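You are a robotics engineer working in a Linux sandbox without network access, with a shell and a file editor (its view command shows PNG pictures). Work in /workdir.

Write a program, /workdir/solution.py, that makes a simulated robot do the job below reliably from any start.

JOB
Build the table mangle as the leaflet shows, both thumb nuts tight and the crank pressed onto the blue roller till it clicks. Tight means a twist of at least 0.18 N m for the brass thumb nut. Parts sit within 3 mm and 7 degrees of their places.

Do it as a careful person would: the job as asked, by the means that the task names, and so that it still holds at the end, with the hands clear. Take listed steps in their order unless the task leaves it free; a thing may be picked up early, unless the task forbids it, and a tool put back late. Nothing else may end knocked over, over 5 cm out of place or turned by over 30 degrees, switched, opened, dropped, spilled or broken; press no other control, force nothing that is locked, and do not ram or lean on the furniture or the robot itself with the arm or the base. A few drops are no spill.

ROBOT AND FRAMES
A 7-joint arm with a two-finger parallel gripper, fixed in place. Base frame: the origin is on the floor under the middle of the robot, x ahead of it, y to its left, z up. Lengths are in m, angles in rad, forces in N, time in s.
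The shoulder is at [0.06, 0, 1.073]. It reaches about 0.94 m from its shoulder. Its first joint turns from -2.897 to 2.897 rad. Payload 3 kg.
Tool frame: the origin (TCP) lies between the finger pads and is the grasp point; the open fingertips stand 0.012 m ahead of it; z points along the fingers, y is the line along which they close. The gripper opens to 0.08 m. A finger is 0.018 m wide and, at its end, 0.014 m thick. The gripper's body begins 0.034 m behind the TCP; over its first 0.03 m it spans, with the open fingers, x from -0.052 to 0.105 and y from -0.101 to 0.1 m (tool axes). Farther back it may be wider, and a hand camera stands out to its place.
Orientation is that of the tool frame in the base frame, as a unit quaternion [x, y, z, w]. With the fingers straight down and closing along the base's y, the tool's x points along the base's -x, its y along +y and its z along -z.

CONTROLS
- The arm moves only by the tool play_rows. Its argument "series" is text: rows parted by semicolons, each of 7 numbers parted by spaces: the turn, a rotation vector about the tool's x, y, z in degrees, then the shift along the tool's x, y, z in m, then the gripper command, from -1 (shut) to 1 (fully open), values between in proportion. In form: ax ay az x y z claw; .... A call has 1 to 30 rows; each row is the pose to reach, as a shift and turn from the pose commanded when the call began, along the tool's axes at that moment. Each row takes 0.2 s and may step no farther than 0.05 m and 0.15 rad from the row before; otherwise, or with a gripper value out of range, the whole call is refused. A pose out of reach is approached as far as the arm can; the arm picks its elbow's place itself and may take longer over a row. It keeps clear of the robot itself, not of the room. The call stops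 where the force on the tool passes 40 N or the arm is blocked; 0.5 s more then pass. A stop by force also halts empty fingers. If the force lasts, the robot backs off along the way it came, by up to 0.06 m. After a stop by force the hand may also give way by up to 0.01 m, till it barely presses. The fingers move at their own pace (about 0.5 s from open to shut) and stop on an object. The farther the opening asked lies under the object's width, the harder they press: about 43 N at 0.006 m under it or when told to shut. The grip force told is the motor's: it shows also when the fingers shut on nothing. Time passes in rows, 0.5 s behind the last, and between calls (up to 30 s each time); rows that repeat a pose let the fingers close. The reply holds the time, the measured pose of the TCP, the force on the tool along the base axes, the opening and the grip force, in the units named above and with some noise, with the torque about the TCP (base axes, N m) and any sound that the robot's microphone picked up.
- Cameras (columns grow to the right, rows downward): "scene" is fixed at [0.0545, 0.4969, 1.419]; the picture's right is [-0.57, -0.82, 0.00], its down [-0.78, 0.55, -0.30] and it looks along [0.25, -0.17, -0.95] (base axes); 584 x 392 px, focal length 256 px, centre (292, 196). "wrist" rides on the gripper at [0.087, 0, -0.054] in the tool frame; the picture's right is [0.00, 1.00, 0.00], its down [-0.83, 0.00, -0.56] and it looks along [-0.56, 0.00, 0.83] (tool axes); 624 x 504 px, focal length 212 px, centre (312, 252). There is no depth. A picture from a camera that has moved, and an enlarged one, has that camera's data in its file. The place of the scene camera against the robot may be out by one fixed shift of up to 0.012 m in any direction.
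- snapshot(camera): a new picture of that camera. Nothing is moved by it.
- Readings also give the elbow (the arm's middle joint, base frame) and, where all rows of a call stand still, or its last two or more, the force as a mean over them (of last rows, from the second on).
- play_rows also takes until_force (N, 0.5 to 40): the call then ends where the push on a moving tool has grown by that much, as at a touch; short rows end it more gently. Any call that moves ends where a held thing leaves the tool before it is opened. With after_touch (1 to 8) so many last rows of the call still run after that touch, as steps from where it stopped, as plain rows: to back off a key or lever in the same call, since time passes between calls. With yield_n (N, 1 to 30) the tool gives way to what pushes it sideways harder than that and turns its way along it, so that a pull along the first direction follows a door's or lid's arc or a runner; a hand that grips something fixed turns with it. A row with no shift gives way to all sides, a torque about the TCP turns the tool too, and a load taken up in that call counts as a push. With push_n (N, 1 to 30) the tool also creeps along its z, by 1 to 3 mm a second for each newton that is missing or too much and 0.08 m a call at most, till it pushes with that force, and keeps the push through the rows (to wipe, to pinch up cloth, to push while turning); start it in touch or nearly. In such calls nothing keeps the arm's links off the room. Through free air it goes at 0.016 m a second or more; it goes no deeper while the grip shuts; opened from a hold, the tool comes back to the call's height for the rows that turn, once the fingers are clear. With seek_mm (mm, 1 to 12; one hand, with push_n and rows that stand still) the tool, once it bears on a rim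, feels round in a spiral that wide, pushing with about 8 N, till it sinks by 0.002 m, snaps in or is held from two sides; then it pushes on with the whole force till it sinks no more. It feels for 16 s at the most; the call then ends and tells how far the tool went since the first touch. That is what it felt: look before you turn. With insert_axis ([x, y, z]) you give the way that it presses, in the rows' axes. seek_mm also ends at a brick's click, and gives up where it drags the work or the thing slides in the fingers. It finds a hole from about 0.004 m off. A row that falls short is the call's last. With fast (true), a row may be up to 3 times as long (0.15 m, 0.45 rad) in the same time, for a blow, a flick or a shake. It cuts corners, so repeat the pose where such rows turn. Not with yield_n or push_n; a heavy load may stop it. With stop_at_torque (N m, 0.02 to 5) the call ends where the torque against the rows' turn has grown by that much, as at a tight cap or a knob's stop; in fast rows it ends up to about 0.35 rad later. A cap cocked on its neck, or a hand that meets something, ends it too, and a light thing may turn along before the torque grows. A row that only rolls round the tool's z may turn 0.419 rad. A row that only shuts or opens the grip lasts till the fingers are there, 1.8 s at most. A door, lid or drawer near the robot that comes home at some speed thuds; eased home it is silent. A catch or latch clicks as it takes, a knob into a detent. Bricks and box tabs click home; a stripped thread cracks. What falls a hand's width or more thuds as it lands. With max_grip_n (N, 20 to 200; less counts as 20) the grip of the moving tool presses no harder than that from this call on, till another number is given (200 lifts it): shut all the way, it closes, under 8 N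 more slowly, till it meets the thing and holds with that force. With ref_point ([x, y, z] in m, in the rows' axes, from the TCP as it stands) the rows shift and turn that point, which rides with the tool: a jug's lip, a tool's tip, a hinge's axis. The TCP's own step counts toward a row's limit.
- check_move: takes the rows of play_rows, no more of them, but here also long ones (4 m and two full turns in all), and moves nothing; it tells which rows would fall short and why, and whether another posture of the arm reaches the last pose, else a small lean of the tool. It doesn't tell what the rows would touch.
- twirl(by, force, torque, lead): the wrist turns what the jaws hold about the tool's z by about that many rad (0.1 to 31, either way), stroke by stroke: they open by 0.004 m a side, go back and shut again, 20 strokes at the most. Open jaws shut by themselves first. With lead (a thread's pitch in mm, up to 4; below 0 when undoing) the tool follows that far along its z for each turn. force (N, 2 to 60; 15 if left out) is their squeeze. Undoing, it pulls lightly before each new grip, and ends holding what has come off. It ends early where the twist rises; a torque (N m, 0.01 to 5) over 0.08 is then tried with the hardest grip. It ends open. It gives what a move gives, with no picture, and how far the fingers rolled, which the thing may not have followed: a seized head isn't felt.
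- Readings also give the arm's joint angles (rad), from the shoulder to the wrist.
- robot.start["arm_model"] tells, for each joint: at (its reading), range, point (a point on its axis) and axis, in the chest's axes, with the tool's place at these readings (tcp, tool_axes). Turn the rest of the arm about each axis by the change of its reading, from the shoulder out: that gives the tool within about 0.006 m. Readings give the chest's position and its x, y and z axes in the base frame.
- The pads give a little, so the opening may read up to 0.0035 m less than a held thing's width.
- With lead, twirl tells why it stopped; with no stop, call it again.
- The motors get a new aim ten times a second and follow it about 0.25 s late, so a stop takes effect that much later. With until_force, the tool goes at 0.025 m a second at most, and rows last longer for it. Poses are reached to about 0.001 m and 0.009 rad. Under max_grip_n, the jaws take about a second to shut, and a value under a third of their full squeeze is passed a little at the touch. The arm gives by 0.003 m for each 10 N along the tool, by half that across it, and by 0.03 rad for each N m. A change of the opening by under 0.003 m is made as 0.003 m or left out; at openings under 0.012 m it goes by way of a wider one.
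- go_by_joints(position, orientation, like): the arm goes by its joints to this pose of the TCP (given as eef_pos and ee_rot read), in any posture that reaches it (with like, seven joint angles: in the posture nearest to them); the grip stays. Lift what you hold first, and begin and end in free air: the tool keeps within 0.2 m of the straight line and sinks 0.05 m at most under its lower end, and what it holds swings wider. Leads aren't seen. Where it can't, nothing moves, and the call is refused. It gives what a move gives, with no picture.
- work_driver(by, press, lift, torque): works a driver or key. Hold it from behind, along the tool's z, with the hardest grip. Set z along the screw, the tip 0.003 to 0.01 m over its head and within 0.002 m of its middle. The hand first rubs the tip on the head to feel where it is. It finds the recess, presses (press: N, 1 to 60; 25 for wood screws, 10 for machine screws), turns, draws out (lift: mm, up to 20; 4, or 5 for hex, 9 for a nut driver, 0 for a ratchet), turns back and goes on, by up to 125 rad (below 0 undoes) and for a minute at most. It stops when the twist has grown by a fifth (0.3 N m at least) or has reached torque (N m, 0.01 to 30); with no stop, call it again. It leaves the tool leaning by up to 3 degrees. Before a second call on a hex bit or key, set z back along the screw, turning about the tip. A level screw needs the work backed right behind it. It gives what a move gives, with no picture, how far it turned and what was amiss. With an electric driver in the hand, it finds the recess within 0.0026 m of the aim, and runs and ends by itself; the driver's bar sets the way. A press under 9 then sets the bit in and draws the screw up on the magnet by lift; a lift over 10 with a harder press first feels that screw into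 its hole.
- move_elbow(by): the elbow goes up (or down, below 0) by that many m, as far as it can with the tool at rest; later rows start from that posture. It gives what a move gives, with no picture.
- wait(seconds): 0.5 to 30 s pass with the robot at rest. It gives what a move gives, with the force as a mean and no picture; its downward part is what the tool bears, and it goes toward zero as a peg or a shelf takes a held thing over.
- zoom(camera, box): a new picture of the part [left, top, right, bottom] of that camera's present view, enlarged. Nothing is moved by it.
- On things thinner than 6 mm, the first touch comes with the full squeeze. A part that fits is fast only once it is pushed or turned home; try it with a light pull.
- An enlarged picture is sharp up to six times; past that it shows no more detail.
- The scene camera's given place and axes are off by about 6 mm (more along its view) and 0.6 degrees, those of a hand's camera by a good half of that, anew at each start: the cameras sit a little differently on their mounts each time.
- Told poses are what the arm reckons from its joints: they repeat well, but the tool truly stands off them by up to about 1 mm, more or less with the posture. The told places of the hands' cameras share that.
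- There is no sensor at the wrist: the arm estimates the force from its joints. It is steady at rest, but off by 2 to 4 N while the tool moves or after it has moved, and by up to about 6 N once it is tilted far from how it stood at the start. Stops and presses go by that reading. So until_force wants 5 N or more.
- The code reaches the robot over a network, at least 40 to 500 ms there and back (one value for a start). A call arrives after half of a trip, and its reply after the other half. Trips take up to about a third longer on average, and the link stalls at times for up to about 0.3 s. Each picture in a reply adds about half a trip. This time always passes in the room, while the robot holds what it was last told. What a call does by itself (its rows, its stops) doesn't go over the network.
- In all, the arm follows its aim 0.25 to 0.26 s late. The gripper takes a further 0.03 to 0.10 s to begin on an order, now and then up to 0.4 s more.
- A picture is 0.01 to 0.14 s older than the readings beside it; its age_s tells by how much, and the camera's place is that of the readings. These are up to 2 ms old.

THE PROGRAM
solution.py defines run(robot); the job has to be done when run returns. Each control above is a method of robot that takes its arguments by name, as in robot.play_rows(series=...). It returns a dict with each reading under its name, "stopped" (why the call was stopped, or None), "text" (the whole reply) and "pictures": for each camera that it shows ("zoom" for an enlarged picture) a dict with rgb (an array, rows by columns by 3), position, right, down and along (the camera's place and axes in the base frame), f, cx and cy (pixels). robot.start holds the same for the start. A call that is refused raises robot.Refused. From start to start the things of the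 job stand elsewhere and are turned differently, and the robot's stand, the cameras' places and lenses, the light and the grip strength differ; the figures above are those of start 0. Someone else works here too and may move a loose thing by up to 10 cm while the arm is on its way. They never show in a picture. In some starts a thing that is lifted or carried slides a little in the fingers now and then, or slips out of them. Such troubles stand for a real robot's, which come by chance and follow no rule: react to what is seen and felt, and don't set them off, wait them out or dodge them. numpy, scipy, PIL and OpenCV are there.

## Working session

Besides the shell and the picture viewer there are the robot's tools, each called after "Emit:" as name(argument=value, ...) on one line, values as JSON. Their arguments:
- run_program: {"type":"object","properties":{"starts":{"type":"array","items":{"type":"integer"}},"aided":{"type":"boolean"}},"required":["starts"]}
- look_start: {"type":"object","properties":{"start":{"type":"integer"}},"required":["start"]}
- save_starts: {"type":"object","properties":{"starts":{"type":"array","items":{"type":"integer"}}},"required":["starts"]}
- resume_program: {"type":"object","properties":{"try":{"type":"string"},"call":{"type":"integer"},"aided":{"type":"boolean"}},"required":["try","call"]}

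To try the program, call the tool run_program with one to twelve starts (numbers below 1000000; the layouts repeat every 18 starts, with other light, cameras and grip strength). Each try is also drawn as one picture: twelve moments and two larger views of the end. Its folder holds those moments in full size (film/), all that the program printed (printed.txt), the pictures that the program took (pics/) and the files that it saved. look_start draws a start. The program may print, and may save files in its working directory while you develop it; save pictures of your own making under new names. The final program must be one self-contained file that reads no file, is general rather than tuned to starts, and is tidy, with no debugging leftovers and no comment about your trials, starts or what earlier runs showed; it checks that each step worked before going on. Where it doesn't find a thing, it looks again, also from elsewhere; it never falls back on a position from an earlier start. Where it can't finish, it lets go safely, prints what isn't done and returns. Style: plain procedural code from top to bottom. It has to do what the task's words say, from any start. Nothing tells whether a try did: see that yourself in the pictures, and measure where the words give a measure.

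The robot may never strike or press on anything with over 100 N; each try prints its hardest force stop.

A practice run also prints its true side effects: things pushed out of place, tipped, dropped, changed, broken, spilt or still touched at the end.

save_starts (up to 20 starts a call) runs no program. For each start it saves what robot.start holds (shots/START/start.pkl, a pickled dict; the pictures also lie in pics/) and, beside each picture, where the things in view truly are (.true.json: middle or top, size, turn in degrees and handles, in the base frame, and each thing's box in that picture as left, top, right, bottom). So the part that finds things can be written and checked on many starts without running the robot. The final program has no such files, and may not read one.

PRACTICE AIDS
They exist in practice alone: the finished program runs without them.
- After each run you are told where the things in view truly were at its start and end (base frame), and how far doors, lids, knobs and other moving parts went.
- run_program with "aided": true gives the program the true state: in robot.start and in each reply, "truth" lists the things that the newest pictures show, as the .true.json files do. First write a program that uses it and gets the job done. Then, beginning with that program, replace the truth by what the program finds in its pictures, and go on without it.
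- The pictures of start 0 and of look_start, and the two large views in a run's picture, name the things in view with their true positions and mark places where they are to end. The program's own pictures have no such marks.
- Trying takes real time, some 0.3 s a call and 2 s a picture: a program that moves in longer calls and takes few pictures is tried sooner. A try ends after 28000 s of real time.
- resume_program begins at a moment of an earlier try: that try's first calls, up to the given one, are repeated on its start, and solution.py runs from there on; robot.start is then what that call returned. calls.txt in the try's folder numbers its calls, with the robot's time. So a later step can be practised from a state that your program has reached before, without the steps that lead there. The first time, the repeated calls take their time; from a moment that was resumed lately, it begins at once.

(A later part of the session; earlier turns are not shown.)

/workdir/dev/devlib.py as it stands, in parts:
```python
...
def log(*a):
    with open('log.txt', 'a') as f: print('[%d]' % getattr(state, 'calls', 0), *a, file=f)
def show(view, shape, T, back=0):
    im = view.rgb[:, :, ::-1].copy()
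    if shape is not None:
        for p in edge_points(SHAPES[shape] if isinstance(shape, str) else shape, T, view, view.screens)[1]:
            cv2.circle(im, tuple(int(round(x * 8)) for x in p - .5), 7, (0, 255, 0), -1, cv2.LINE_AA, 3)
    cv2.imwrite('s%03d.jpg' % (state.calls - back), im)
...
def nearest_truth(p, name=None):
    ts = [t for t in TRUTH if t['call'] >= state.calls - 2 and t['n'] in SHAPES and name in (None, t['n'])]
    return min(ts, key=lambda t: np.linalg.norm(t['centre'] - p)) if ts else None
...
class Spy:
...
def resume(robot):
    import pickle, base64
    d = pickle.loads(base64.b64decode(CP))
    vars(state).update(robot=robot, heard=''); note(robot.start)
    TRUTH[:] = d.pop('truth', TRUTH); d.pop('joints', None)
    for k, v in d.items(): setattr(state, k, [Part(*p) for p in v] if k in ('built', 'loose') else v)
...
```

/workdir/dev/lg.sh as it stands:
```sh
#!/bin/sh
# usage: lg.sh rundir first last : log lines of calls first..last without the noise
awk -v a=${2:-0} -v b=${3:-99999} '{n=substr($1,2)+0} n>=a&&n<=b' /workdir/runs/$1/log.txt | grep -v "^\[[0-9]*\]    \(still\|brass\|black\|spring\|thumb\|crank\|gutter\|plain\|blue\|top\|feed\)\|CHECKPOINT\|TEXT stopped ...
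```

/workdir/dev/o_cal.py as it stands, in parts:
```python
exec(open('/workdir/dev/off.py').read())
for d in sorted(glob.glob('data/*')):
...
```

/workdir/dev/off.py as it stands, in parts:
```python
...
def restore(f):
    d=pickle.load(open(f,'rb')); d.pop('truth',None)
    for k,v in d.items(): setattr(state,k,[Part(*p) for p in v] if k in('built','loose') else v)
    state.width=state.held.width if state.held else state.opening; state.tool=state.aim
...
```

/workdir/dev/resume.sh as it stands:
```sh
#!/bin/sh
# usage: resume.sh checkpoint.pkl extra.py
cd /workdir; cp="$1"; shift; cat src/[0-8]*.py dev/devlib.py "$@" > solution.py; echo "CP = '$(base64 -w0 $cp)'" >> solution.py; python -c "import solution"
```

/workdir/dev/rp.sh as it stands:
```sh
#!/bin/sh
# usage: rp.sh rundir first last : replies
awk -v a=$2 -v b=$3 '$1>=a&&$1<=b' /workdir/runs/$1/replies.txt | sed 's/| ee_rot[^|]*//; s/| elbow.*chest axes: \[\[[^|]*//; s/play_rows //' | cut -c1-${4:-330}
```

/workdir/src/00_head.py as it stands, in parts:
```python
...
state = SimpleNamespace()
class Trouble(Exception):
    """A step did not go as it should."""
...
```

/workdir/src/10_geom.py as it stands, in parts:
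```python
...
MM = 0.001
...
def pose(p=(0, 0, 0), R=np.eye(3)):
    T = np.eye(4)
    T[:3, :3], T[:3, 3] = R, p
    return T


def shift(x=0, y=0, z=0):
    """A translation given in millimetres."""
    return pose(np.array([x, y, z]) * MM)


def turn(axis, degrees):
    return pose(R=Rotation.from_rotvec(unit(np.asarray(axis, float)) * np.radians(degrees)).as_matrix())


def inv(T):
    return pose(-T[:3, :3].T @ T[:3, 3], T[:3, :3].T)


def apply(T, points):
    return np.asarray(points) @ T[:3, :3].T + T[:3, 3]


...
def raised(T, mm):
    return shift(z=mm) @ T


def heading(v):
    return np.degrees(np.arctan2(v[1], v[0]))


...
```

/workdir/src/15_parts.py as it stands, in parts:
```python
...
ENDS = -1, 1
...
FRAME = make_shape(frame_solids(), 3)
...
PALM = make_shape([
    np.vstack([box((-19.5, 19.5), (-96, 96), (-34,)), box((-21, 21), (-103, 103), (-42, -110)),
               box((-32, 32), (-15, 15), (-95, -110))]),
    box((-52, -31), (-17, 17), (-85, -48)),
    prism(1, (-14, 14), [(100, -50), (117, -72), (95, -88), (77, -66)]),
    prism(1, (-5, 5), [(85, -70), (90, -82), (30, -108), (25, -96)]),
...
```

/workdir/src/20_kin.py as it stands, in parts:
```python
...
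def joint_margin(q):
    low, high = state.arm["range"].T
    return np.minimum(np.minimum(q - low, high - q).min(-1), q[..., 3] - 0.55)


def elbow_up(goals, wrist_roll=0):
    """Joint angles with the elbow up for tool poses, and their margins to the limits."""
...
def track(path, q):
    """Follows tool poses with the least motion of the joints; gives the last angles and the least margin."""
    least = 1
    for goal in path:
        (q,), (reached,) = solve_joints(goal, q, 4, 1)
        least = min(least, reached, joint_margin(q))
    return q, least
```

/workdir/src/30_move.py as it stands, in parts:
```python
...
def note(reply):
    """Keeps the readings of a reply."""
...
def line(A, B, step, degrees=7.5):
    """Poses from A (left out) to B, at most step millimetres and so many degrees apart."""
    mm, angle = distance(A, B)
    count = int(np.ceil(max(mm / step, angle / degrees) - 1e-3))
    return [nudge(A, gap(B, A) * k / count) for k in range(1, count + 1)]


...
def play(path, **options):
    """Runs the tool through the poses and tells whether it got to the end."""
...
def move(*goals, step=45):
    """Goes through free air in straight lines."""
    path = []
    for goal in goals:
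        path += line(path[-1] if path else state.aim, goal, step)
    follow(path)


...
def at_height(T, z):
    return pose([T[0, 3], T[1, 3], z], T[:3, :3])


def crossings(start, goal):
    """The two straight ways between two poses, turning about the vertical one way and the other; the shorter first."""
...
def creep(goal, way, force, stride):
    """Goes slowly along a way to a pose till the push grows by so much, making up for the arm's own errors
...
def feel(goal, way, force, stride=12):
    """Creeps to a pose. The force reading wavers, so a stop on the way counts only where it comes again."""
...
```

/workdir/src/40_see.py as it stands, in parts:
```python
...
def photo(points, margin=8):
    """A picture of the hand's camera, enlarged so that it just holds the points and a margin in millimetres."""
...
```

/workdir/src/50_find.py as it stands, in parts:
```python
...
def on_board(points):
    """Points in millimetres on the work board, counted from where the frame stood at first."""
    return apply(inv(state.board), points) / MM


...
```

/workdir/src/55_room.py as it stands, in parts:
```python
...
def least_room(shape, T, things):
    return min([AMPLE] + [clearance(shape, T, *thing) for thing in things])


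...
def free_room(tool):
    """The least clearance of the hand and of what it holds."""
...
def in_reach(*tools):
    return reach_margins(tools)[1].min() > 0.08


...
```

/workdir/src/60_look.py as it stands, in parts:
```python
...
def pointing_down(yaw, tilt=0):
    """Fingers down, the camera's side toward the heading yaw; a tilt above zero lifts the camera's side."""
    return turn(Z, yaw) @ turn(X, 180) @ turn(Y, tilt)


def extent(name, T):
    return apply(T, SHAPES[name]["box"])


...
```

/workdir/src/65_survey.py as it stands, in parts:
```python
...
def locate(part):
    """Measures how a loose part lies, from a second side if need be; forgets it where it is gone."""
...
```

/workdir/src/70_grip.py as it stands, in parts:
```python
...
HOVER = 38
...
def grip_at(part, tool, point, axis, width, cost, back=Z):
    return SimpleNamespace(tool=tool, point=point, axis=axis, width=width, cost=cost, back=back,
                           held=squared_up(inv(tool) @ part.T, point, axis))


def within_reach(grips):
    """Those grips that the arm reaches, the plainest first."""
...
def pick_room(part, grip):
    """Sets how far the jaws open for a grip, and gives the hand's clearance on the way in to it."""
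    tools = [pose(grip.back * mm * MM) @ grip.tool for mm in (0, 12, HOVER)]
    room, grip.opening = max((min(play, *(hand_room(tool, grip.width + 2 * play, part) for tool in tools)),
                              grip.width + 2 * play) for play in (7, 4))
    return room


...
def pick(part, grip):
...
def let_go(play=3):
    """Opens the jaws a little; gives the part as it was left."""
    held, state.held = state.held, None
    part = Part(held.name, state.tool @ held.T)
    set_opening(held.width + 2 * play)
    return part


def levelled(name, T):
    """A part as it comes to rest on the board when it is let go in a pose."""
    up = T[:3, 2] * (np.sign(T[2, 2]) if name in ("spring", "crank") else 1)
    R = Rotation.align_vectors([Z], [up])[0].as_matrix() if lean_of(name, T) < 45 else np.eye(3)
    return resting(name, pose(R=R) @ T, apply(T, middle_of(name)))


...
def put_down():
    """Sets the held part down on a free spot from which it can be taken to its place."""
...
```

```bash
cd /workdir; cat > dev/o_way.py <<'E'
exec(open('/workdir/dev/off.py').read())
restore('runs/030_start14/cp065.pkl')
print(state.joints, state.arm['range'].T, joint_margin(state.joints), free_room(state.aim))
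goals=[]
def travel(g): goals.append(g); raise Trouble('x')
try: put_down()
except Trouble: pass
g=goals[0]; print(on_board(g[:3,3]), heading(g[:,0]), heading(state.aim[:,0]), elbow_up(g))
lowest=max(state.aim[2,3],g[2,3])
for z in lowest, lowest+.04, lowest+.1,lowest+.2:
    start,end=at_height(state.aim,z),at_height(g,z)
    up,down=line(state.aim,start,30),line(end,g,25)
    for across in crossings(start,end):
        print(z,in_reach(end),track(up+across+down,state.joints), [round(free_room(T)) for T in across], [round(free_room(T)) for T in down])
E
python dev/o_way.py; sh dev/rp.sh 030_start4 68 72 500;  sh dev/rp.sh 029_start11 66 73 500; sh dev/lg.sh 029_start11 60 73
```

```text
[ 1.07  0.27 -0.05  2.7   0.09  0.17 -1.43] [[-2.86 -1.73 -2.86  0.1  -2.86 -0.58 -3.65]
 [ 2.86  1.73  2.86  3.04  2.86  3.12  2.08]] 0.33887 16.96799372834263
put down gutter [ -21.47 -172.45   17.74] tilt 0 lean 0 tested 1
[ -21.47 -172.45   37.74] -30.000000000330044 -44.56509748060055 (array([[ 1.12,  0.37,  0.  ,  2.61, -0.  ,  0.16, -1.5 ]]), array([0.43]))
0.784830715364323 True (array([ 1.13,  0.37, -0.01,  2.61,  0.01,  0.16, -1.51]), np.float64(0.37063216597861803)) [16, 6] [15]
0.784830715364323 True (array([ 2.27,  0.7 , -0.94,  2.49,  1.28,  0.58,  3.91]), np.float64(-1.874576145746476)) [19, 20, 20, 20, 20, 20, 18, 16, 16, 16, 16, 10, 9, 10, 11, 10, 10, 16, 16, 18, 19, 19, 19, 19, 19, 18, 16, 16, 16, 19, 23, 20, 16, 16, 9, -2, -4, -3, -3, -3, -5, -3, -3, -3, 6] [15]
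0.8248307153643231 True (array([ 1.14,  0.37, -0.01,  2.61,  0.03,  0.16, -1.52]), np.float64(0.31168806990367504)) [23, 23] [6, 6, 15]
0.8248307153643231 True (array([ 1.98,  0.51, -0.67,  2.53,  1.02,  0.37,  4.05]), np.float64(-2.188352113133576)) [30, 30, 30, 30, 30, 30, 30, 30, 30, 30, 30, 30, 22, 22, 24, 30, 30, 23, 23, 22, 22, 30, 30, 30, 30, 30, 30, 30, 30, 30, 30, 30, 30, 23, 23, 23, 23, 23, 23, 23, 23, 23, 23, 23, 23] [6, 6, 15]
0.884830715364323 True (array([ 1.16,  0.37, -0.03,  2.61,  0.06,  0.17, -1.54]), np.float64(0.30307567329919616)) [30, 30] [30, 30, 12, 6, 15]
0.884830715364323 True (array([ 1.02,  0.37,  0.07,  2.61, -0.15,  0.17,  4.9 ]), np.float64(-2.82409831165076)) [30, 30, 30, 30, 30, 30, 30, 30, 30, 30, 30, 30, 30, 30, 30, 30, 30, 30, 30, 30, 30, 30, 30, 30, 30, 30, 30, 30, 30, 30, 30, 30, 30, 30, 30, 30, 30, 30, 30, 30, 30, 30, 30, 30, 30] [30, 30, 12, 6, 15]
0.984830715364323 True (array([ 1.18,  0.37, -0.04,  2.61,  0.08,  0.17, -1.56]), np.float64(0.3029737259774543)) [30, 30] [30, 30, 30, 30, 30, 30, 13, 6, 15]
0.984830715364323 True (array([ 0.39,  0.47,  0.56,  2.54, -0.9 ,  0.31,  5.44]), np.float64(-3.366554579278693)) [30, 30, 30, 30, 30, 30, 30, 30, 30, 30, 30, 30, 30, 30, 30, 30, 30, 30, 30, 30, 30, 30, 30, 30, 30, 30, 30, 30, 30, 30, 30, 30, 30, 30, 30, 30, 30, 30, 30, 30, 30, 30, 30, 30, 30] [30, 30, 30, 30, 30, 30, 13, 6, 15]
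68 {} t: 211.1 | eef_pos: [0.2418, 0.3807, 0.7472] | ft_force: [-0.6, 1.6, -0.9] | mean force: [-0.55, 1.28, -0.48] | ft_torque: [-0.12, 0.06, 0.27] | grip_width: 0.0552 | finger_force: 35.1 | joint angles: [1.056, 0.431, 0.038, 2.592, -0.154, 0.119, -1.114] 
69 zoom {'camera': 'wrist', 'box': [141, 177, 466, 440]} 
70 {} t: 213.6 | eef_pos: [0.2418, 0.381, 0.7856] | ft_force: [0.8, 1.0, -1.1] | ft_torque: [-0.11, 0.13, 0.15] | grip_width: 0.0552 | finger_force: 35.0 | joint angles: [1.014, 0.302, 0.086, 2.628, -0.134, 0.213, -1.131] 
71 {} t: 217.2 | eef_pos: [0.2652, 0.4286, 0.9337] | ft_force: [0.0, -0.3, 0.9] | ft_torque: [0.0, -0.06, 0.22] | grip_width: 0.0 | finger_force: 24.9 | joint angles: [0.894, 0.0, 0.232, 2.468, -0.002, 0.67, -0.367] | heard: thud | stopped in row 12: the held thing left the tool; the commanded pose is now the measured one
72 {} t: 220.3 | eef_pos: [0.0385, 0.7043, 1.0089] | ft_force: [0.6, 2.1, 0.2] | ft_torque: [-0.2, 0.15, 0.18] | grip_width: 0.08 | finger_force: 0.0 | joint angles: [1.297, 0.791, 0.394, 1.077, -0.024, 1.553, 0.834] 
66 zoom {'camera': 'wrist', 'box': [167, 168, 435, 385]} 
67 {} t: 184.1 | eef_pos: [0.1969, -0.4163, 0.7773] | ft_force: [0.3, -1.9, 0.0] | ft_torque: [0.25, 0.01, 0.17] | grip_width: 0.069 | finger_force: 0.0 | joint angles: [-0.593, 0.431, -0.524, 2.524, 0.74, 0.316, 0.089] 
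68 {'until_force': 8} t: 186.3 | eef_pos: [0.1967, -0.417, 0.7474] | ft_force: [-0.4, -0.9, 1.1] | ft_torque: [0.2, -0.07, 0.06] | grip_width: 0.069 | finger_force: 0.0 | joint angles: [-0.688, 0.518, -0.412, 2.478, 0.846, 0.269, 0.002] 
69 {} t: 187.8 | eef_pos: [0.1962, -0.4171, 0.7476] | ft_force: [-0.3, -0.7, 0.1] | mean force: [-0.37, -0.51, 0.79] | ft_torque: [0.17, -0.07, 0.13] | grip_width: 0.0551 | finger_force: 38.7 | joint angles: [-0.679, 0.52, -0.421, 2.478, 0.838, 0.274, 0.012] 
70 zoom {'camera': 'wrist', 'box': [136, 183, 453, 439]} 
71 {} t: 190.0 | eef_pos: [0.1963, -0.4163, 0.7851] | ft_force: [-0.7, -1.4, -2.0] | ft_torque: [0.32, -0.06, -0.02] | grip_width: 0.0551 | finger_force: 39.0 | joint angles: [-0.564, 0.412, -0.564, 2.532, 0.698, 0.335, 0.122] 
72 {} t: 193.1 | eef_pos: [0.392, -0.438, 0.934] | ft_force: [0.1, 0.4, -0.8] | ft_torque: [0.14, -0.07, 0.14] | grip_width: 0.0 | finger_force: 28.4 | joint angles: [-0.112, 0.278, -0.82, 2.201, 0.286, 0.766, 1.15] | stopped in row 10: the held thing left the tool; the commanded pose is now the measured one
73 {} t: 197.0 | eef_pos: [0.5895, -0.1551, 1.0088] | ft_force: [0.5, -0.4, 0.3] | ft_torque: [0.22, -0.08, 0.0] | grip_width: 0.0799 | finger_force: 0.0 | joint angles: [0.124, 0.29, -0.504, 1.848, 0.276, 1.375, 0.302] 
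[63] match gutter 0.86 [ 150. -176.    7.] lean 0 truth gutter T0 [-0.3  0.6 -0.6]
[63] grip gutter [31  0 18] [0. 1. 0.] tilt 0 69.4
[66] hover fit 0.79 [ 0.8 -0.1  0.3  0.1  0.1 -0.1]
[68] feel 30.0 left -0.1 F [-0.4 -0.9  1.1] None [ 0.2 -0.3 -0.1  0.2 -0.   0.1]
[69] gripped w 55.1 of 55.4 F [-0.3 -0.7  0.1] [-0.8 -0.   0.1 -0.1  0.1 -0. ]
[70] in hand 0.64/0.65 w 55.1 [ 0.2  0.  -0.3  0.1 -0.  -0.2] [-0.6  0.2 -0.9 -0.2 -0.4 -0.3]
[71] seat room 1.5
[72]    TEXT stopped in row 10: the held thing left the tool; the commanded pose is now the measured one
[72] TROUBLE the gutter has slipped out of the fingers
```

```bash
cd /workdir; for r in runs/02[789]* runs/030*; do echo $r; awk '/===== 0/{p=1} /===== 1/{p=0} p' $r/log.txt | grep "in hand\|seat room\|feel 1\|feel [0-9]\.\|SITS\|TROUBLE\|grip gut" | head -12 | sed 's/stopped in row .*tool  /STOP /' | cut -c1-140; done | head -120
```

```text
runs/027_start0
[67] grip gutter [-31   0  18] [0. 1. 0.] tilt 0 69.4
[73] in hand 0.80/0.84 w 55.1 [ 0.5  0.3 -0.1  0.   0.  -0. ] [ 0.4 -0.  -2.   0.1 -1.  -0. ]
[74] seat room 1.5
[76] in hand 0.61/0.72 w 55.1 [-0.  -0.  -0.1  0.  -0.1  0. ] [ 0.4  0.  -0.6 -0.  -0.   0.2]
[84] feel 136.0 left 1.1 F [-2.4 -1.1  6.5] None [-0.1  0.3  1.1  0.1  0.   0.1]
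[90] SITS gutter 0.82 [0.4 0.4 0.6] 1.9 truth [0.7 0.2 0.8] T0 frame [-0.4  0.  -0.2]
runs/027_start11
runs/027_start2
[66] grip gutter [-31   0  18] [0. 1. 0.] tilt 0 69.4
[72] in hand 0.61/0.70 w 55.4 [ 0.8  0.  -0.4 -0.1  0.1  0.1] [ 2.7 -0.  -0.7 -0.1 -0.   0.2]
[73] seat room 1.4
[76] in hand 0.75/0.80 w 55.4 [ 0.  0. -0. -0. -0.  0.] [ 0.2  0.  -0.2 -0.2  0.   0. ]
[84] feel 136.3 left 1.9 F [-1.8 -0.6  4.8] None [-0.5  0.1  1.9 -0.  -0.  -0.1]
[90] SITS gutter 0.89 [ 0.7  0.7 -0.2] 0.3 truth [ 0.  -0.   0.7] T0 frame [ 0.1  0.4 -0.1]
runs/027_start3
[62] grip gutter [31  0 18] [0. 1. 0.] tilt 0 69.4
[68] in hand 0.82/0.81 w 55.4 [ 0.1 -0.2 -0.3 -0.   0.2 -0.2] [ 0.7 -0.2 -0.6  0.2  0.6 -0. ]
[69] seat room 1.4
[72] in hand 0.58/0.82 w 55.4 [-0.  0. -0. -0.  0.  0.] [-0.   0.2 -1.3 -0.  -0.5  0. ]
[80] feel 137.2 left 2.5 F [0.1 0.1 2.2] None [ 0.   0.2  2.5  0.1 -0.2 -0.2]
[86] SITS gutter 0.82 [-0.1  0.7  0.5] 1.8 truth [0.8 0.2 0.7] T0 frame [-1.  -0.2 -0.6]
runs/028_start0
[67] grip gutter [-31   0  18] [0. 1. 0.] tilt 0 69.4
[73] in hand 0.63/0.67 w 55.1 [-0.1  0.1 -0.2  0.   0.1 -0.1] [ 0.3  0.  -0.5 -0.2  0.3 -0.1]
[74] seat room 1.8
[76] in hand 0.65/0.69 w 55.1 [-0.  -0.  -0.   0.   0.  -0.1] [ 2.7  0.1 -0.5 -0.1 -0.1 -0.1]
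[84] feel 136.0 left 1.3 F [-2.4  0.4  3.4] None [ 0.2 -0.2  1.3  0.1  0.   0.1]
[90] SITS gutter 0.89 [-0.   0.1  0.6] 2.8 truth [ 0.  -0.5  0.8] T0 frame [-0.4 -0.  -0.2]
runs/028_start11
[63] grip gutter [31  0 18] [0. 1. 0.] tilt 0 69.4
[70] in hand 0.59/0.63 w 55.1 [ 0.5  0.1 -0.4  0.   0.1  0.1] [ 1.1  0.2 -1.4 -0.3  0.2 -0.2]
[71] seat room 1.4
[73] in hand 0.55/0.70 w 55.1 [-0.  -0.  -0.   0.   0.2  0. ] [ 0.4  0.2  0.8 -0.1  1.8 -0.1]
[81] feel 136.4 left 3.1 F [-0.1 -1.6  7.5] None [-0.1  0.9  3.1  0.   0.7 -0.1]
[87] SITS gutter 0.87 [-0.6  1.   0.7] 2.9 truth [1.4 0.9 0.8] T0 frame [ 0.1  0.5 -0.3]
runs/028_start2
[67] grip gutter [-31   0  18] [0. 1. 0.] tilt 0 69.4
[73] in hand 0.68/0.70 w 55.4 [ 0.8  0.  -0.4  0.   0.3  0.2] [ 2.6 -0.  -0.8 -0.1  0.2  0.2]
[74] seat room 1.2
[77] in hand 0.76/0.79 w 55.4 [-0. -0. -0. -0.  0.  0.] [ 0.2 -0.  -0.3 -0.3  0.1  0.1]
[85] feel 136.3 left 2.0 F [-2.  -0.9  5.6] None [ 0.3 -0.1  2.  -0.1  0.1 -0.2]
[91] SITS gutter 0.86 [0.1 0.5 0.1] 0.5 truth [ 0.  -0.   0.7] T0 frame [0.1 0.4 0. ]
runs/028_start3
[62] grip gutter [-31   0  18] [0. 1. 0.] tilt 0 69.4
[68] in hand 0.64/0.67 w 55.4 [ 0.5  0.  -0.2  0.   0.3 -0. ] [ 2.5 -0.  -0.3  0.3  0.5 -0. ]
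[69] seat room 1.8
[71] in hand 0.76/0.82 w 55.4 [-0.  0. -0. -0. -0.  0.] [-0.8 -0.   0.5 -0.1 -1.7 -0.1]
[79] feel 136.3 left 1.9 F [-1.2 -1.3  1.6] None [-0.1 -0.2  1.9 -0.1 -0.  -0.1]
[85] SITS gutter 0.81 [-0.4  0.6  0. ] 2.8 truth [ 0.1 -0.5  0.7] T0 frame [-0.8 -0.2 -0.7]
runs/029_start11
[63] grip gutter [31  0 18] [0. 1. 0.] tilt 0 69.4
[70] in hand 0.64/0.65 w 55.1 [ 0.2  0.  -0.3  0.1 -0.  -0.2] [-0.6  0.2 -0.9 -0.2 -0.4 -0.3]
[71] seat room 1.5
[72] TROUBLE the gutter has slipped out of the fingers
[105] TROUBLE the hand cannot get at the gutter
[128] TROUBLE the hand cannot get at the gutter
[155] TROUBLE the gutter is no longer where it was
[186] TROUBLE the hand cannot get at the gutter
[205] TROUBLE the hand cannot get at the gutter
[213] TROUBLE the gutter is no longer where it was
[228] TROUBLE the hand cannot get at the gutter
runs/029_start3
[62] grip gutter [-31   0  18] [0. 1. 0.] tilt 0 69.4
[68] in hand 0.64/0.67 w 55.4 [ 0.7  0.1 -0.3  0.   0.1 -0.1] [ 2.5  0.1 -0.6  0.4  0.1 -0.2]
[69] seat room 1.3
[71] in hand 0.72/0.85 w 55.4 [ 0.   0.  -0.  -0.  -0.1  0.1] [-1.  -0.   0.3 -0.2 -2.  -0.1]
[78] feel 136.2 left 30.0 F [-8.8 -8.1  3.6] STOP [-0.4 -1.4 30.   0.5  0.3  0.1]
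[85] feel 9.0 left 7.0 F [ 0.2 -0.7  0.5] STOP [-1.   1.3  7.   0.5  0.3 -0.3]
[86] feel 7.0 left 6.8 F [-0.2 -0.6  0.8] STOP [-0.6  1.8  6.8  0.6  0.2 -0.2]
[88] feel 15.8 left 7.0 F [-1.8  0.2  1.4] STOP [-0.8  0.3  7.  -0.  -0.  -0.2]
[89] feel 7.0 left 6.8 F [-4.7 -2.9 11.3] None [-0.7  1.7  6.8  0.7  0.  -0.2]
[91] feel 9.0 left 6.7 F [-2.2 -2.6  9. ] None [-0.6  1.3  6.7  0.7  0.  -0.3]
[91] feel 0.0 left 6.7 F [-2.2 -2.6  9. ] None [-0.6  1.3  6.7  0.7  0.  -0.3]
[92] TROUBLE the gutter did not go in
runs/030_start13
[59] grip gutter [31  0 18] [0. 1. 0.] tilt 0 63.4
[66] in hand 0.63/0.66 w 55.5 [-0.3 -0.1 -0.4  0.  -0.3 -0.1] [ 0.1 -0.  -0.9  0.4 -0.1  0. ]
[67] seat room 1.8
[69] in hand 0.60/0.78 w 55.5 [-0.  0. -0.  0. -0.  0.] [-1.5  0.2 -0.8 -0.2 -0.1  0.1]
[77] feel 136.8 left 2.0 F [1.5 1.3 2. ] None [ 0.3  0.6  2.   0.3 -0.2  0.1]
[83] SITS gutter 0.91 [ 0.6 -0.1  0.1] 2.1 truth [ 0.  -0.5  0.7] T0 frame [-0.2 -0.1 -0.5]
runs/030_start14
[58] grip gutter [-31   0  18] [0. 1. 0.] tilt 0 69.4
[64] in hand 0.66/0.69 w 55.4 [ 0.3  0.1 -0.6  0.  -0.3  0. ] [ 0.7  0.1 -1.1 -0.1 -0.2  0. ]
[65] seat room 0.4
[65] TROUBLE the hand has no room to put the gutter in as it holds it
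[67] TROUBLE no clear way was found
[69] TROUBLE no clear way was found
[71] TROUBLE no clear way was found
[73] TROUBLE no clear way was found
[75] TROUBLE no clear way was found
[77] TROUBLE no clear way was found
[79] TROUBLE no clear way was found
runs/030_start4
[63] grip gutter [-31   0  18] [0. 1. 0.] tilt 0 69.4
[69] in hand 0.61/0.69 w 55.2 [ 0.3 -0.  -0.3  0.   0.   0.1] [ 2.1  0.  -0.6 -0.1  0.   0.2]
[70] seat room 1.0
[71] TROUBLE the gutter has slipped out of the fingers
[98] TROUBLE the gutter is no longer where it was
[112] TROUBLE the gutter is no longer where it was
[126] TROUBLE the gutter is no longer where it was
[140] TROUBLE the gutter is no longer where it was
[154] TROUBLE the gutter is no longer where it was
[169] TROUBLE the gutter is no longer where it was
[183] TROUBLE the gutter is no longer where it was
runs/030_start7
[62] grip gutter [31  0 18] [0. 1. 0.] tilt 0 69.4
[69] in hand 0.61/0.76 w 55.1 [-0.2 -0.1 -0.3 -0.  -0.1 -0. ] [ 1.7 -0.1 -0.8  0.2 -0.2  0.1]
[70] seat room 0.3
[70] TROUBLE the hand has no room to put the gutter in as it holds it
[89] grip gutter [31  0 18] [0. 1. 0.] tilt 0 69.4
[95] in hand 0.65/0.67 w 55.1 [-0.2 -0.1  0.1 -0.   0.1  0. ] [-1.7 -0.1  0.8  0.1 -0.   0.3]
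[96] seat room 1.8
[98] in hand 0.70/0.75 w 55.1 [-0. -0. -0.  0.  0.  0.] [ 0.3 -0.1 -0.4  0.1  0.2  0.2]
[106] feel 136.1 left 14.9 F [ 0.8  3.1 -0.3] STOP [-0.6  0.8 14.9 -0.1 -0.1  0.1]
[107] feel 14.9 left 12.8 F [-0.3 -0.4  0.8] STOP [-0.9  1.5 12.8 -0.1  0.2  0.2]
[108] feel 12.8 left 12.4 F [-0.5 -1.4  1.3] STOP [-1.   1.4 12.4 -0.   0.1  0.2]
[111] feel 17.4 left 11.7 F [-1.   1.6  0.5] STOP [-1.1  1.2 11.7  0.   0.1  0.1]
```

```bash
cd /workdir; cp -r src src_s6; ls runs/030_start13/cp*.pkl | head -5; grep -n "survey done\|grip gutter" runs/030_start13/log.txt | head -3; cat > dev/t_shake.py <<'E'

def run(robot):
    robot = Spy(robot); resume(robot)
    part = next(p for p in state.loose if p.name == 'gutter')
    def tell(what):
        v = photo(extent('gutter', state.tool @ state.held.T), 8); show(v, 'gutter', state.tool @ state.held.T)
        t = nearest_truth(state.tool[:3, 3], 'gutter')
        log(what, state.width, state.force.round(2), state.reply['ft_torque'], t and (apply(inv(state.tool), np.array(t['centre'])) / MM).round(1), t and t['tilt'], t and t['size'])
    for x, tilt in ((31, 0), (47, -16)):
        locate(part)
        grips = [g for g in (grip_at(part, pose(apply(part.T, np.array([s * x, 0, 18.5]) * MM)) @ pointing_down(heading(-s * part.T[:3, 0]), tilt), (s * x, 0, 18.5), Y, 55.4, 0) for s in ENDS)]
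        grip = max(within_reach(grips), key=lambda g: pick_room(part, g))
        note(robot.wait(seconds=2)); log('empty', state.force.round(2))
        pick(part, grip)
        note(robot.wait(seconds=2)); tell('lifted')
        note(robot.wait(seconds=30)); tell('waited')
        home = state.aim
        for k in range(3):
            play([raised(home, 45), raised(home, 90), raised(home, 45), home] * 3 + [home]); tell('up and down')
        for k in range(2):
            play([raised(home, 130), raised(home, 130), home, home] * 3 + [home], fast=True); tell('fast')
        play([raised(home, 20) @ pose(R=home[:3,:3].T) @ turn(Z, a) @ pose(R=home[:3,:3]) for a in (7, 14, 7, 0, -7, -14, -7, 0)] + [home]); tell('spin')
        feel(raised(home, -HOVER), -Z, 8, 40)
        part = let_go(6); state.loose.append(part); part.T = levelled('gutter', part.T); move(home)
E
sh dev/resume.sh $(ls runs/030_start13/cp*.pkl | sed -n 3p) dev/t_shake.py; ls runs/030_start13/cp*.pkl | sed -n 3p; sh dev/lg.sh 030_start13 50 60
```

```text
runs/030_start13/cp012.pkl
runs/030_start13/cp018.pkl
runs/030_start13/cp022.pkl
runs/030_start13/cp083.pkl
runs/030_start13/cp109.pkl
56:[55] survey done; missing []
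59:[59] grip gutter [31  0 18] [0. 1. 0.] tilt 0 63.4
208:[332] survey done; missing []
runs/030_start13/cp022.pkl
[51] match thumb nut 0.94 [-384.  -60.    8.] lean 0 truth thumb nut T0 [-0.5  0.5  1.2]
[51] spot [-169.  -61.    8.] len 29 area 144 ['spring']
[55] match spring 0.76 [-170.  -62.   12.] lean 0 truth spring T0 [-0.8  1.   0.6]
[55] survey done; missing []
[59] match gutter 0.91 [  67. -189.    7.] lean 0 truth gutter T0 [-0.2  1.  -0.2]
[59] grip gutter [31  0 18] [0. 1. 0.] tilt 0 63.4
```

Emit:
resume_program(try="030_start13", call=22, aided=true)

```text
start 13: the program crashed; ended at 166 s after 42 calls; force stops 0; side effects: none; picture: runs/031_start13/film.png
truly, at the start (base frame, m): table mangle frame middle [0.448, 0.561, 0.808], turned -45.0 degrees; mangle gutter middle [0.368, 0.385, 0.737], turned 142.0 degrees; plain roller middle [0.686, 0.354, 0.748], turned -133.0 degrees; drive roller middle [0.641, 0.292, 0.748], turned -137.0 degrees; brass bearing middle [0.448, 0.426, 0.736], turned -62.0 degrees; black bearing middle [0.24, 0.522, 0.741], turned 99.0 degrees; coil spring middle [0.29, 0.643, 0.741], turned -45.0 degrees; brass bearing middle [0.194, 0.74, 0.736], turned 59.0 degrees; black bearing middle [0.115, 0.53, 0.741], turned 52.0 degrees; coil spring middle [0.337, 0.537, 0.741], turned 96.0 degrees; mangle top bar middle [0.276, 0.764, 0.742], turned -45.0 degrees; feed shelf middle [0.059, 0.649, 0.757], turned -25.0 degrees; brass thumb nut middle [0.199, 0.461, 0.737], turned 171.0 degrees; brass thumb nut middle [0.14, 0.796, 0.737], turned 67.0 degrees; black roller crank middle [0.301, 0.356, 0.739], turned -42.0 degrees; grey work board middle [0.396, 0.467, 0.732], turned -45.0 degrees
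truly, at the end (base frame, m): table mangle frame middle [0.448, 0.561, 0.808], turned -45.0 degrees; mangle gutter middle [0.368, 0.386, 0.737], turned 143.0 degrees; plain roller middle [0.686, 0.354, 0.748], turned -133.0 degrees; drive roller middle [0.641, 0.292, 0.748], turned -137.0 degrees; brass bearing middle [0.448, 0.426, 0.736], turned -62.0 degrees; black bearing middle [0.24, 0.522, 0.741], turned 99.0 degrees; coil spring middle [0.29, 0.643, 0.741], turned -45.0 degrees; brass bearing middle [0.194, 0.74, 0.736], turned 59.0 degrees; black bearing middle [0.115, 0.53, 0.741], turned 52.0 degrees; coil spring middle [0.337, 0.537, 0.741], turned 96.0 degrees; mangle top bar middle [0.276, 0.764, 0.742], turned -45.0 degrees; feed shelf middle [0.059, 0.649, 0.757], turned -25.0 degrees; brass thumb nut middle [0.199, 0.461, 0.737], turned 171.0 degrees; brass thumb nut middle [0.14, 0.796, 0.737], turned 67.0 degrees; black roller crank middle [0.301, 0.356, 0.739], turned -42.0 degrees; grey work board middle [0.396, 0.467, 0.732], turned -45.0 degrees
Traceback (most recent call last):
  File "solution.py", line 1963, in run
    pick(part, grip)
    ~~~~^^^^^^^^^^^^
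  File "solution.py", line 1476, in pick
    close_on(check_again(part) @ grip.tool, grip.back, grip.width)
    ~~~~~~~~^^^^^^^^^^^^^^^^^^^^^^^^^^^^^^^^^^^^^^^^^^^^^^^^^^^^^^
  File "solution.py", line 1463, in close_on
    raise Trouble("the fingers met something on their way in")
<run_path>.Trouble: the fingers met something on their way in
```

```bash
cd /workdir; sh dev/lg.sh 031_start13 0 100 220; cat runs/031_start13/printed.txt | head; ls runs/031_start13
```

```text
[26] match gutter 0.94 [  68. -189.    7.] lean 0 truth gutter T0 [-0.2  0.5  0.1]
[27] empty [ 1.9  1.  -0.9]
[27] grip gutter [-31.   0.  18.] [0. 1. 0.] tilt 0 69.4
[29] hover fit 0.84 [ 0.2  0.1 -0.8 -0.7 -0.4 -0. ]
[31] feel 30.0 left 0.4 F [0.6 1.3 0.8] None [ 0.3  0.2  0.4  0.4  0.  -0.1]
[32] gripped w 55.5 of 55.4 F [0.9 1.4 0.8] [ 0.4 -0.   0.6  0.2 -0.1 -0.1]
[33] in hand 0.74/0.75 w 55.5 [ 0.   0.  -0.  -0.   0.   0.1] [-2.2  0.   0.1  0.   0.1  0.1]
[36] lifted 55.5 [ 1.   0.6 -2. ] [-0.11, 0.1, -0.29] [30.8 -0.6 11.2] 0 [0.184, 0.056, 0.016]
[38] waited 55.5 [ 1.   0.6 -1.9] [-0.11, 0.08, -0.28] [30.8 -0.6 11.3] 0 [0.184, 0.056, 0.016]
[40] up and down 55.5 [ 0.2  1.  -1. ] [0.04, -0.05, 0.01] [30.6 -0.8 11.5] 0 [0.184, 0.056, 0.016]
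[42] up and down 55.5 [ 0.  -0.3 -0.3] [-0.08, 0.04, 0.06] [30.2 -0.2 10.7] 0 [0.184, 0.056, 0.016]
[44] up and down 55.5 [ 0.1  0.3 -1.4] [0.05, -0.03, 0.01] [30.2 -0.2 11.3] 0 [0.184, 0.056, 0.016]
[46] fast 55.5 [ 1.3  0.6 -0.9] [-0.07, 0.23, -0.06] [30.  -0.4 11.8] 0 [0.184, 0.056, 0.016]
[48] fast 55.5 [ 2.  -0.6 -1.1] [0.08, 0.14, 0.05] [30.8 -0.1 11.1] 0 [0.184, 0.056, 0.016]
[50] spin 55.5 [ 0.2  0.5 -1. ] [-0.02, 0.06, 0.09] [31.1 -0.4 11.5] 0 [0.184, 0.056, 0.016]
[51] feel 38.0 left 0.6 F [-0.4 -0.4 -0.5] None [ 0.   0.9  0.6  0.1 -0.1  0. ]
[57] match gutter 0.90 [  68. -189.    7.] lean 0 truth gutter T0 [-0.1 -0.2 -0.3]
[58] empty [ 1.5  0.4 -0.5]
[58] grip gutter [47.  0. 18.] [0. 1. 0.] tilt -16 69.4
[61] hover fit 0.91 [ 1.2 -0.4  0.4  0.1 -0.   0.1]
[63] feel 30.0 left 15.4 F [2.  0.6 0.5] STOP [-0.4  0.9 15.4 -0.1 -0.1 -0.1]
[64] feel 15.4 left 15.3 F [1.2 1.5 0. ] STOP [-0.1  0.7 15.3 -0.2 -0.2 -0.1]
Traceback (most recent call last):
  File "solution.py", line 1963, in run
    pick(part, grip)
    ~~~~^^^^^^^^^^^^
  File "solution.py", line 1476, in pick
    close_on(check_again(part) @ grip.tool, grip.back, grip.width)
calls.txt
film
film.png
log.txt
pics
printed.txt
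replies.txt
s026.jpg
s029.jpg
s033.jpg
s036.jpg
s038.jpg
s040.jpg
s042.jpg
s044.jpg
s046.jpg
s048.jpg
s050.jpg
s057.jpg
s061.jpg
solution.py
```

```bash
cd /workdir; grep -h "twirl\|twist \|TWIST\|seek" runs/030_start7/log.txt runs/030_start13/log.txt | cut -c1-200; grep -h "twirl" runs/030_start13/replies.txt | sed 's/| ee_rot[^|]*//; s/| elbow.*chest axes: \[\[[^|]*//' | cut -c1-520 | head -8
```

```text
[405] twirl None 17.802 [-100.41   19.79  160.71]
[406] twirl None 15.708 [-100.42   20.09  159.51]
[407] twirl the twist at the wrist rose to the torque asked for 4.328 [-99.71  19.5  159.21]
[414] twist [-0.03, -0.01, -0.07, -0.04, -0.09, -0.02]
[424] twist [0.03, -0.04, -0.36, 0.26, 0.39, 0.51, 0.25, 0.26, 0.16]
[424] TWIST 0.36 w 25.2 
[448] twirl None 16.581 [100.26 -19.71 160.01]
[449] twirl None 15.708 [100.06 -19.31 158.61]
[450] twirl the twist at the wrist rose to the torque asked for 5.69 [100.07 -20.21 158.01]
[457] twist [-0.05, -0.02, -0.08, 0.08, -0.06, 0.0]
[467] twist [0.32, 0.24, 0.04, -0.12, -0.06, -0.09, 0.22, 0.4, 0.45]
[467] TWIST 0.15 w 23.8 
[469] twirl the twist at the wrist rose to the torque asked for 2.478 [100.48 -20.5  156.31]
[476] twist [-0.09, -0.18, -0.07, -0.08, 0.06, 0.05]
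[486] twist [0.26, 0.33, 0.33, 0.17, 0.13, -0.08, -0.1, -0.14, 0.47]
[486] TWIST 0.09 w 23.5 
[488] twirl the twist at the wrist rose to the torque asked for 5.463 [100.58 -20.4  155.91]
[495] twist [-0.06, 0.04, 0.03, -0.15, -0.08, -0.11]
[505] twist [-0.14, 0.49, 0.19, 0.27, 0.11, -0.02, -0.19, -0.28, 0.14]
[505] TWIST 0.08 w 23.5 
[376] twirl None 17.453 [-100.21   20.29  159.43]
[377] twirl None 15.533 [-99.57  20.36 157.43]
[378] twirl the twist at the wrist rose to the torque asked for 5.55 [-99.92  20.43 156.33]
[385] twist [-0.09, -0.07, -0.08, -0.12, -0.01, 0.03]
[395] twist [-0.18, 0.21, 0.33, 0.44, 0.37, 0.29, 0.22, 0.17, 0.11]
[395] TWIST 0.31 w 25.1 
[434] twirl None 16.232 [100.02 -20.3  159.45]
[435] twirl None 15.708 [100.37 -20.51 156.85]
[436] twirl the twist at the wrist rose to the torque asked for 5.69 [100.51 -20.66 156.45]
[443] twist [0.01, -0.04, -0.18, -0.13, 0.06, 0.01]
[453] twist [-0.04, 0.08, 0.36, 0.35, 0.27, 0.23, 0.31, 0.19, 0.06]
[453] TWIST 0.29 w 25.1 
376 twirl {'by': 31, 'torque': 0.3, 'lead': 1} t: 760.6 | eef_pos: [0.3968, 0.6524, 0.8891] | ft_force: [0.8, 0.2, -0.8] | mean force: [0.73, 0.21, -0.72] | ft_torque: [-0.06, 0.01, -0.02] | grip_width: 0.0395 | finger_force: 0.1 | joint angles: [1.192, 0.787, -0.129, 1.37, 0.098, 0.997, 2.011] | fingers rolled: 17.453 | strokes: 7
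377 twirl {'by': 31, 'torque': 0.3, 'lead': 1} t: 820.0 | eef_pos: [0.3973, 0.652, 0.8871] | ft_force: [1.2, 1.1, -0.5] | mean force: [1.22, 1.08, -0.59] | ft_torque: [-0.07, 0.17, -0.09] | grip_width: 0.0395 | finger_force: 0.1 | joint angles: [1.136, 0.787, -0.054, 1.368, 0.038, 0.995, 1.871] | fingers rolled: 15.533 | strokes: 6
378 twirl {'by': 31, 'torque': 0.3, 'lead': 1} t: 854.3 | eef_pos: [0.3971, 0.6523, 0.886] | ft_force: [0.9, 1.2, 0.5] | mean force: [0.88, 1.19, 0.45] | ft_torque: [0.03, 0.17, -0.05] | grip_width: 0.0399 | finger_force: 0.1 | joint angles: [0.915, 0.803, 0.243, 1.368, -0.213, 1.002, 0.333] | fingers rolled: 5.55 | strokes: 4 | stopped: the twist at the wrist rose to the torque asked for
434 twirl {'by': 31, 'torque': 0.3, 'lead': 1} t: 991.0 | eef_pos: [0.5098, 0.4822, 0.8891] | ft_force: [0.4, 1.1, 0.1] | mean force: [0.45, 1.2, 0.03] | ft_torque: [0.02, -0.02, 0.02] | grip_width: 0.0376 | finger_force: 0.1 | joint angles: [0.953, 0.553, -0.148, 1.78, 0.112, 0.812, 2.079] | fingers rolled: 16.232 | strokes: 6
435 twirl {'by': 31, 'torque': 0.3, 'lead': 1} t: 1051.2 | eef_pos: [0.5099, 0.4818, 0.8865] | ft_force: [1.3, 0.1, -0.3] | mean force: [1.2, 0.07, -0.36] | ft_torque: [0.1, 0.01, 0.01] | grip_width: 0.0376 | finger_force: 0.0 | joint angles: [0.974, 0.557, -0.171, 1.784, 0.129, 0.803, 2.072] | fingers rolled: 15.708 | strokes: 6
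436 twirl {'by': 31, 'torque': 0.3, 'lead': 1} t: 1086.3 | eef_pos: [0.5099, 0.4816, 0.8861] | ft_force: [-0.3, 0.2, -1.0] | mean force: [-0.14, 0.19, -0.86] | ft_torque: [0.13, -0.12, 0.08] | grip_width: 0.0372 | finger_force: 0.0 | joint angles: [0.791, 0.552, 0.031, 1.785, -0.026, 0.798, 1.199] | fingers rolled: 5.69 | strokes: 4 | stopped: the twist at the wrist rose to the torque asked for
```

```bash
cd /workdir; cat > dev/t_probe.py <<'E'

def run(robot):
    robot = Spy(robot); resume(robot)
    state.opening = 61
    for x, tilt in ((25, 0), (36, -8), (44, -16)):
        at = lambda dx, z, y=0: state.frame @ shift(x + dx, y, 31 + z) @ pointing_down(180, tilt)
        x0 = x
        travel(at(4, 170))
        log('down', feel(at(4, 40), -Z, 7, 40))
        for z in (40, 26, 12, 0):
            log('to', z, feel(at(4, z), -Z, 7, 40))
            for s in (1, -1):
                left = creep(at(4 + s * 22, z), s * state.frame[:3, 0], 7, 40)
                p = apply(inv(state.frame), state.tool[:3, 3]) / MM
                log('PROBE tilt', tilt, 'z', z, 'side', s, 'left %.1f' % left, p.round(1), (state.force @ state.frame[:3, :3]).round(1), 'model room %.1f' % least_room(PALM, state.tool, [(FRAME, state.frame)]))
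                move(at(4, z), step=10)
        move(at(4, 170), step=20)
E
sh dev/resume.sh runs/030_start13/cp022.pkl dev/t_probe.py
```

```text
(no output)
```

Emit:
resume_program(try="030_start13", call=22)

```text
start 13: the program ran to its end; ended at 195 s after 81 calls; force stops 0; side effects: none; picture: runs/032_start13/film.png
truly, at the start (base frame, m): table mangle frame middle [0.448, 0.561, 0.808], turned -45.0 degrees; mangle gutter middle [0.368, 0.385, 0.737], turned 142.0 degrees; plain roller middle [0.686, 0.354, 0.748], turned -133.0 degrees; drive roller middle [0.641, 0.292, 0.748], turned -137.0 degrees; brass bearing middle [0.448, 0.426, 0.736], turned -62.0 degrees; black bearing middle [0.24, 0.522, 0.741], turned 99.0 degrees; coil spring middle [0.29, 0.643, 0.741], turned -45.0 degrees; brass bearing middle [0.194, 0.74, 0.736], turned 59.0 degrees; black bearing middle [0.115, 0.53, 0.741], turned 52.0 degrees; coil spring middle [0.337, 0.537, 0.741], turned 96.0 degrees; mangle top bar middle [0.276, 0.764, 0.742], turned -45.0 degrees; feed shelf middle [0.059, 0.649, 0.757], turned -25.0 degrees; brass thumb nut middle [0.199, 0.461, 0.737], turned 171.0 degrees; brass thumb nut middle [0.14, 0.796, 0.737], turned 67.0 degrees; black roller crank middle [0.301, 0.356, 0.739], turned -42.0 degrees; grey work board middle [0.396, 0.467, 0.732], turned -45.0 degrees
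truly, at the end (base frame, m): table mangle frame middle [0.455, 0.552, 0.808], turned -45.0 degrees; mangle gutter middle [0.368, 0.385, 0.737], turned 142.0 degrees; plain roller middle [0.686, 0.354, 0.748], turned -133.0 degrees; drive roller middle [0.641, 0.292, 0.748], turned -137.0 degrees; brass bearing middle [0.448, 0.426, 0.736], turned -62.0 degrees; black bearing middle [0.24, 0.522, 0.741], turned 99.0 degrees; coil spring middle [0.29, 0.643, 0.741], turned -45.0 degrees; brass bearing middle [0.194, 0.74, 0.736], turned 59.0 degrees; black bearing middle [0.115, 0.53, 0.741], turned 52.0 degrees; coil spring middle [0.337, 0.537, 0.741], turned 96.0 degrees; mangle top bar middle [0.276, 0.764, 0.742], turned -45.0 degrees; feed shelf middle [0.059, 0.649, 0.757], turned -25.0 degrees; brass thumb nut middle [0.199, 0.461, 0.737], turned 171.0 degrees; brass thumb nut middle [0.14, 0.796, 0.737], turned 67.0 degrees; black roller crank middle [0.301, 0.356, 0.739], turned -42.0 degrees; grey work board middle [0.396, 0.467, 0.732], turned -45.0 degrees
```

```bash
cd /workdir; grep "PROBE\|down\|to " runs/032_start13/log.txt | cut -c1-150
```

```text
[29] down 0.8448333664718977
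[29] to 40 0.8448333664718977
[30] PROBE tilt 0 z 40 side 1 left 8.8 [42.2  0.1 71.4] [-0.6  1.1 -0.5] model room -0.1
[32] PROBE tilt 0 z 40 side -1 left 0.2 [ 7.2  0.5 71.8] [ 0.5  1.9 -0.8] model room -2.0
[34] to 26 0.14483320898406316
[35] PROBE tilt 0 z 26 side 1 left 8.4 [42.6  0.5 57.8] [-1.4  0.7 -1.3] model room -0.5
[37] PROBE tilt 0 z 26 side -1 left 5.2 [12.2  0.7 58. ] [ 1.6 -0.1 -0.3] model room -2.2
[40] to 12 15.144833051495942
[41] PROBE tilt 0 z 12 side 1 left 28.5 [22.5 -0.2 58. ] [1.1 1.1 0.3] model room -0.6
[43] PROBE tilt 0 z 12 side -1 left 15.6 [22.6 -0.1 58.1] [0.4 0.7 0.5] model room -0.5
[46] to 0 27.144832916506267
[47] PROBE tilt 0 z 0 side 1 left 28.4 [22.6 -0.1 58.1] [0.3 1.3 0.4] model room -0.5
[49] PROBE tilt 0 z 0 side -1 left 15.6 [22.6 -0.1 58.1] [0.3 0.4 0.6] model room -0.5
[57] down 0.1455312367821815
[57] to 40 0.1455312367821815
[58] PROBE tilt -8 z 40 side 1 left 1.1 [60.9  0.  70.8] [-1.   1.7 -0.2] model room -5.0
[60] PROBE tilt -8 z 40 side -1 left 17.3 [35.3  0.  70.8] [0.7 0.7 0.8] model room 2.8
[62] to 26 0.1455310792942699
[63] PROBE tilt -8 z 26 side 1 left 1.1 [60.9 -0.1 56.9] [-1.1  0.1 -1.4] model room -5.0
[65] PROBE tilt -8 z 26 side -1 left 17.5 [35.5  0.  56.5] [ 2.1  0.8 -0.5] model room 2.9
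[67] to 12 -0.0544690781937307
[68] PROBE tilt -8 z 12 side 1 left 1.2 [60.8  0.1 42.3] [-2.1  0.1 -1.5] model room -8.9
[70] PROBE tilt -8 z 12 side -1 left 17.2 [35.2  0.2 42.5] [ 1.7 -0.8  0.1] model room 3.2
[72] to 0 0.34553078681665017
[73] PROBE tilt -8 z 0 side 1 left 19.5 [42.5 -0.1 31.5] [ 1.3 -0.1  0.8] model room 4.6
[75] PROBE tilt -8 z 0 side -1 left 19.2 [37.2 -0.2 31.3] [0.5 1.1 0.6] model room 4.5
[83] down -0.15396122117394828
[83] to 40 -0.15396122117394828
[84] PROBE tilt -16 z 40 side 1 left 1.7 [68.3  0.7 71.1] [-3.3  1.1 -0.6] model room -5.2
[86] PROBE tilt -16 z 40 side -1 left 15.6 [41.6  0.3 71. ] [ 1.2 -0.6 -1.3] model room 2.6
[88] to 26 -0.6539613786619158
[89] PROBE tilt -16 z 26 side 1 left 1.7 [68.3 -0.3 56.6] [-2.3  0.1 -2.9] model room -5.4
[91] PROBE tilt -16 z 26 side -1 left 15.3 [41.3 -0.1 57. ] [ 1.3 -0.1 -0.9] model room 2.4
[93] to 12 -0.5539615361498385
[94] PROBE tilt -16 z 12 side 1 left 1.6 [68.4 -0.  42.5] [-3.1  0.3 -1.8] model room -7.0
[96] PROBE tilt -16 z 12 side -1 left 15.4 [41.4  0.1 42.1] [ 1.8 -0.7  0.4] model room 2.5
[98] to 0 1.3460383288603772
[99] PROBE tilt -16 z 0 side 1 left 19.3 [50.7  0.5 31.9] [1.8 0.9 0.8] model room 6.1
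[101] PROBE tilt -16 z 0 side -1 left 20.5 [46.5  0.6 32.2] [-0.1 -1.2  2.2] model room 6.2
```

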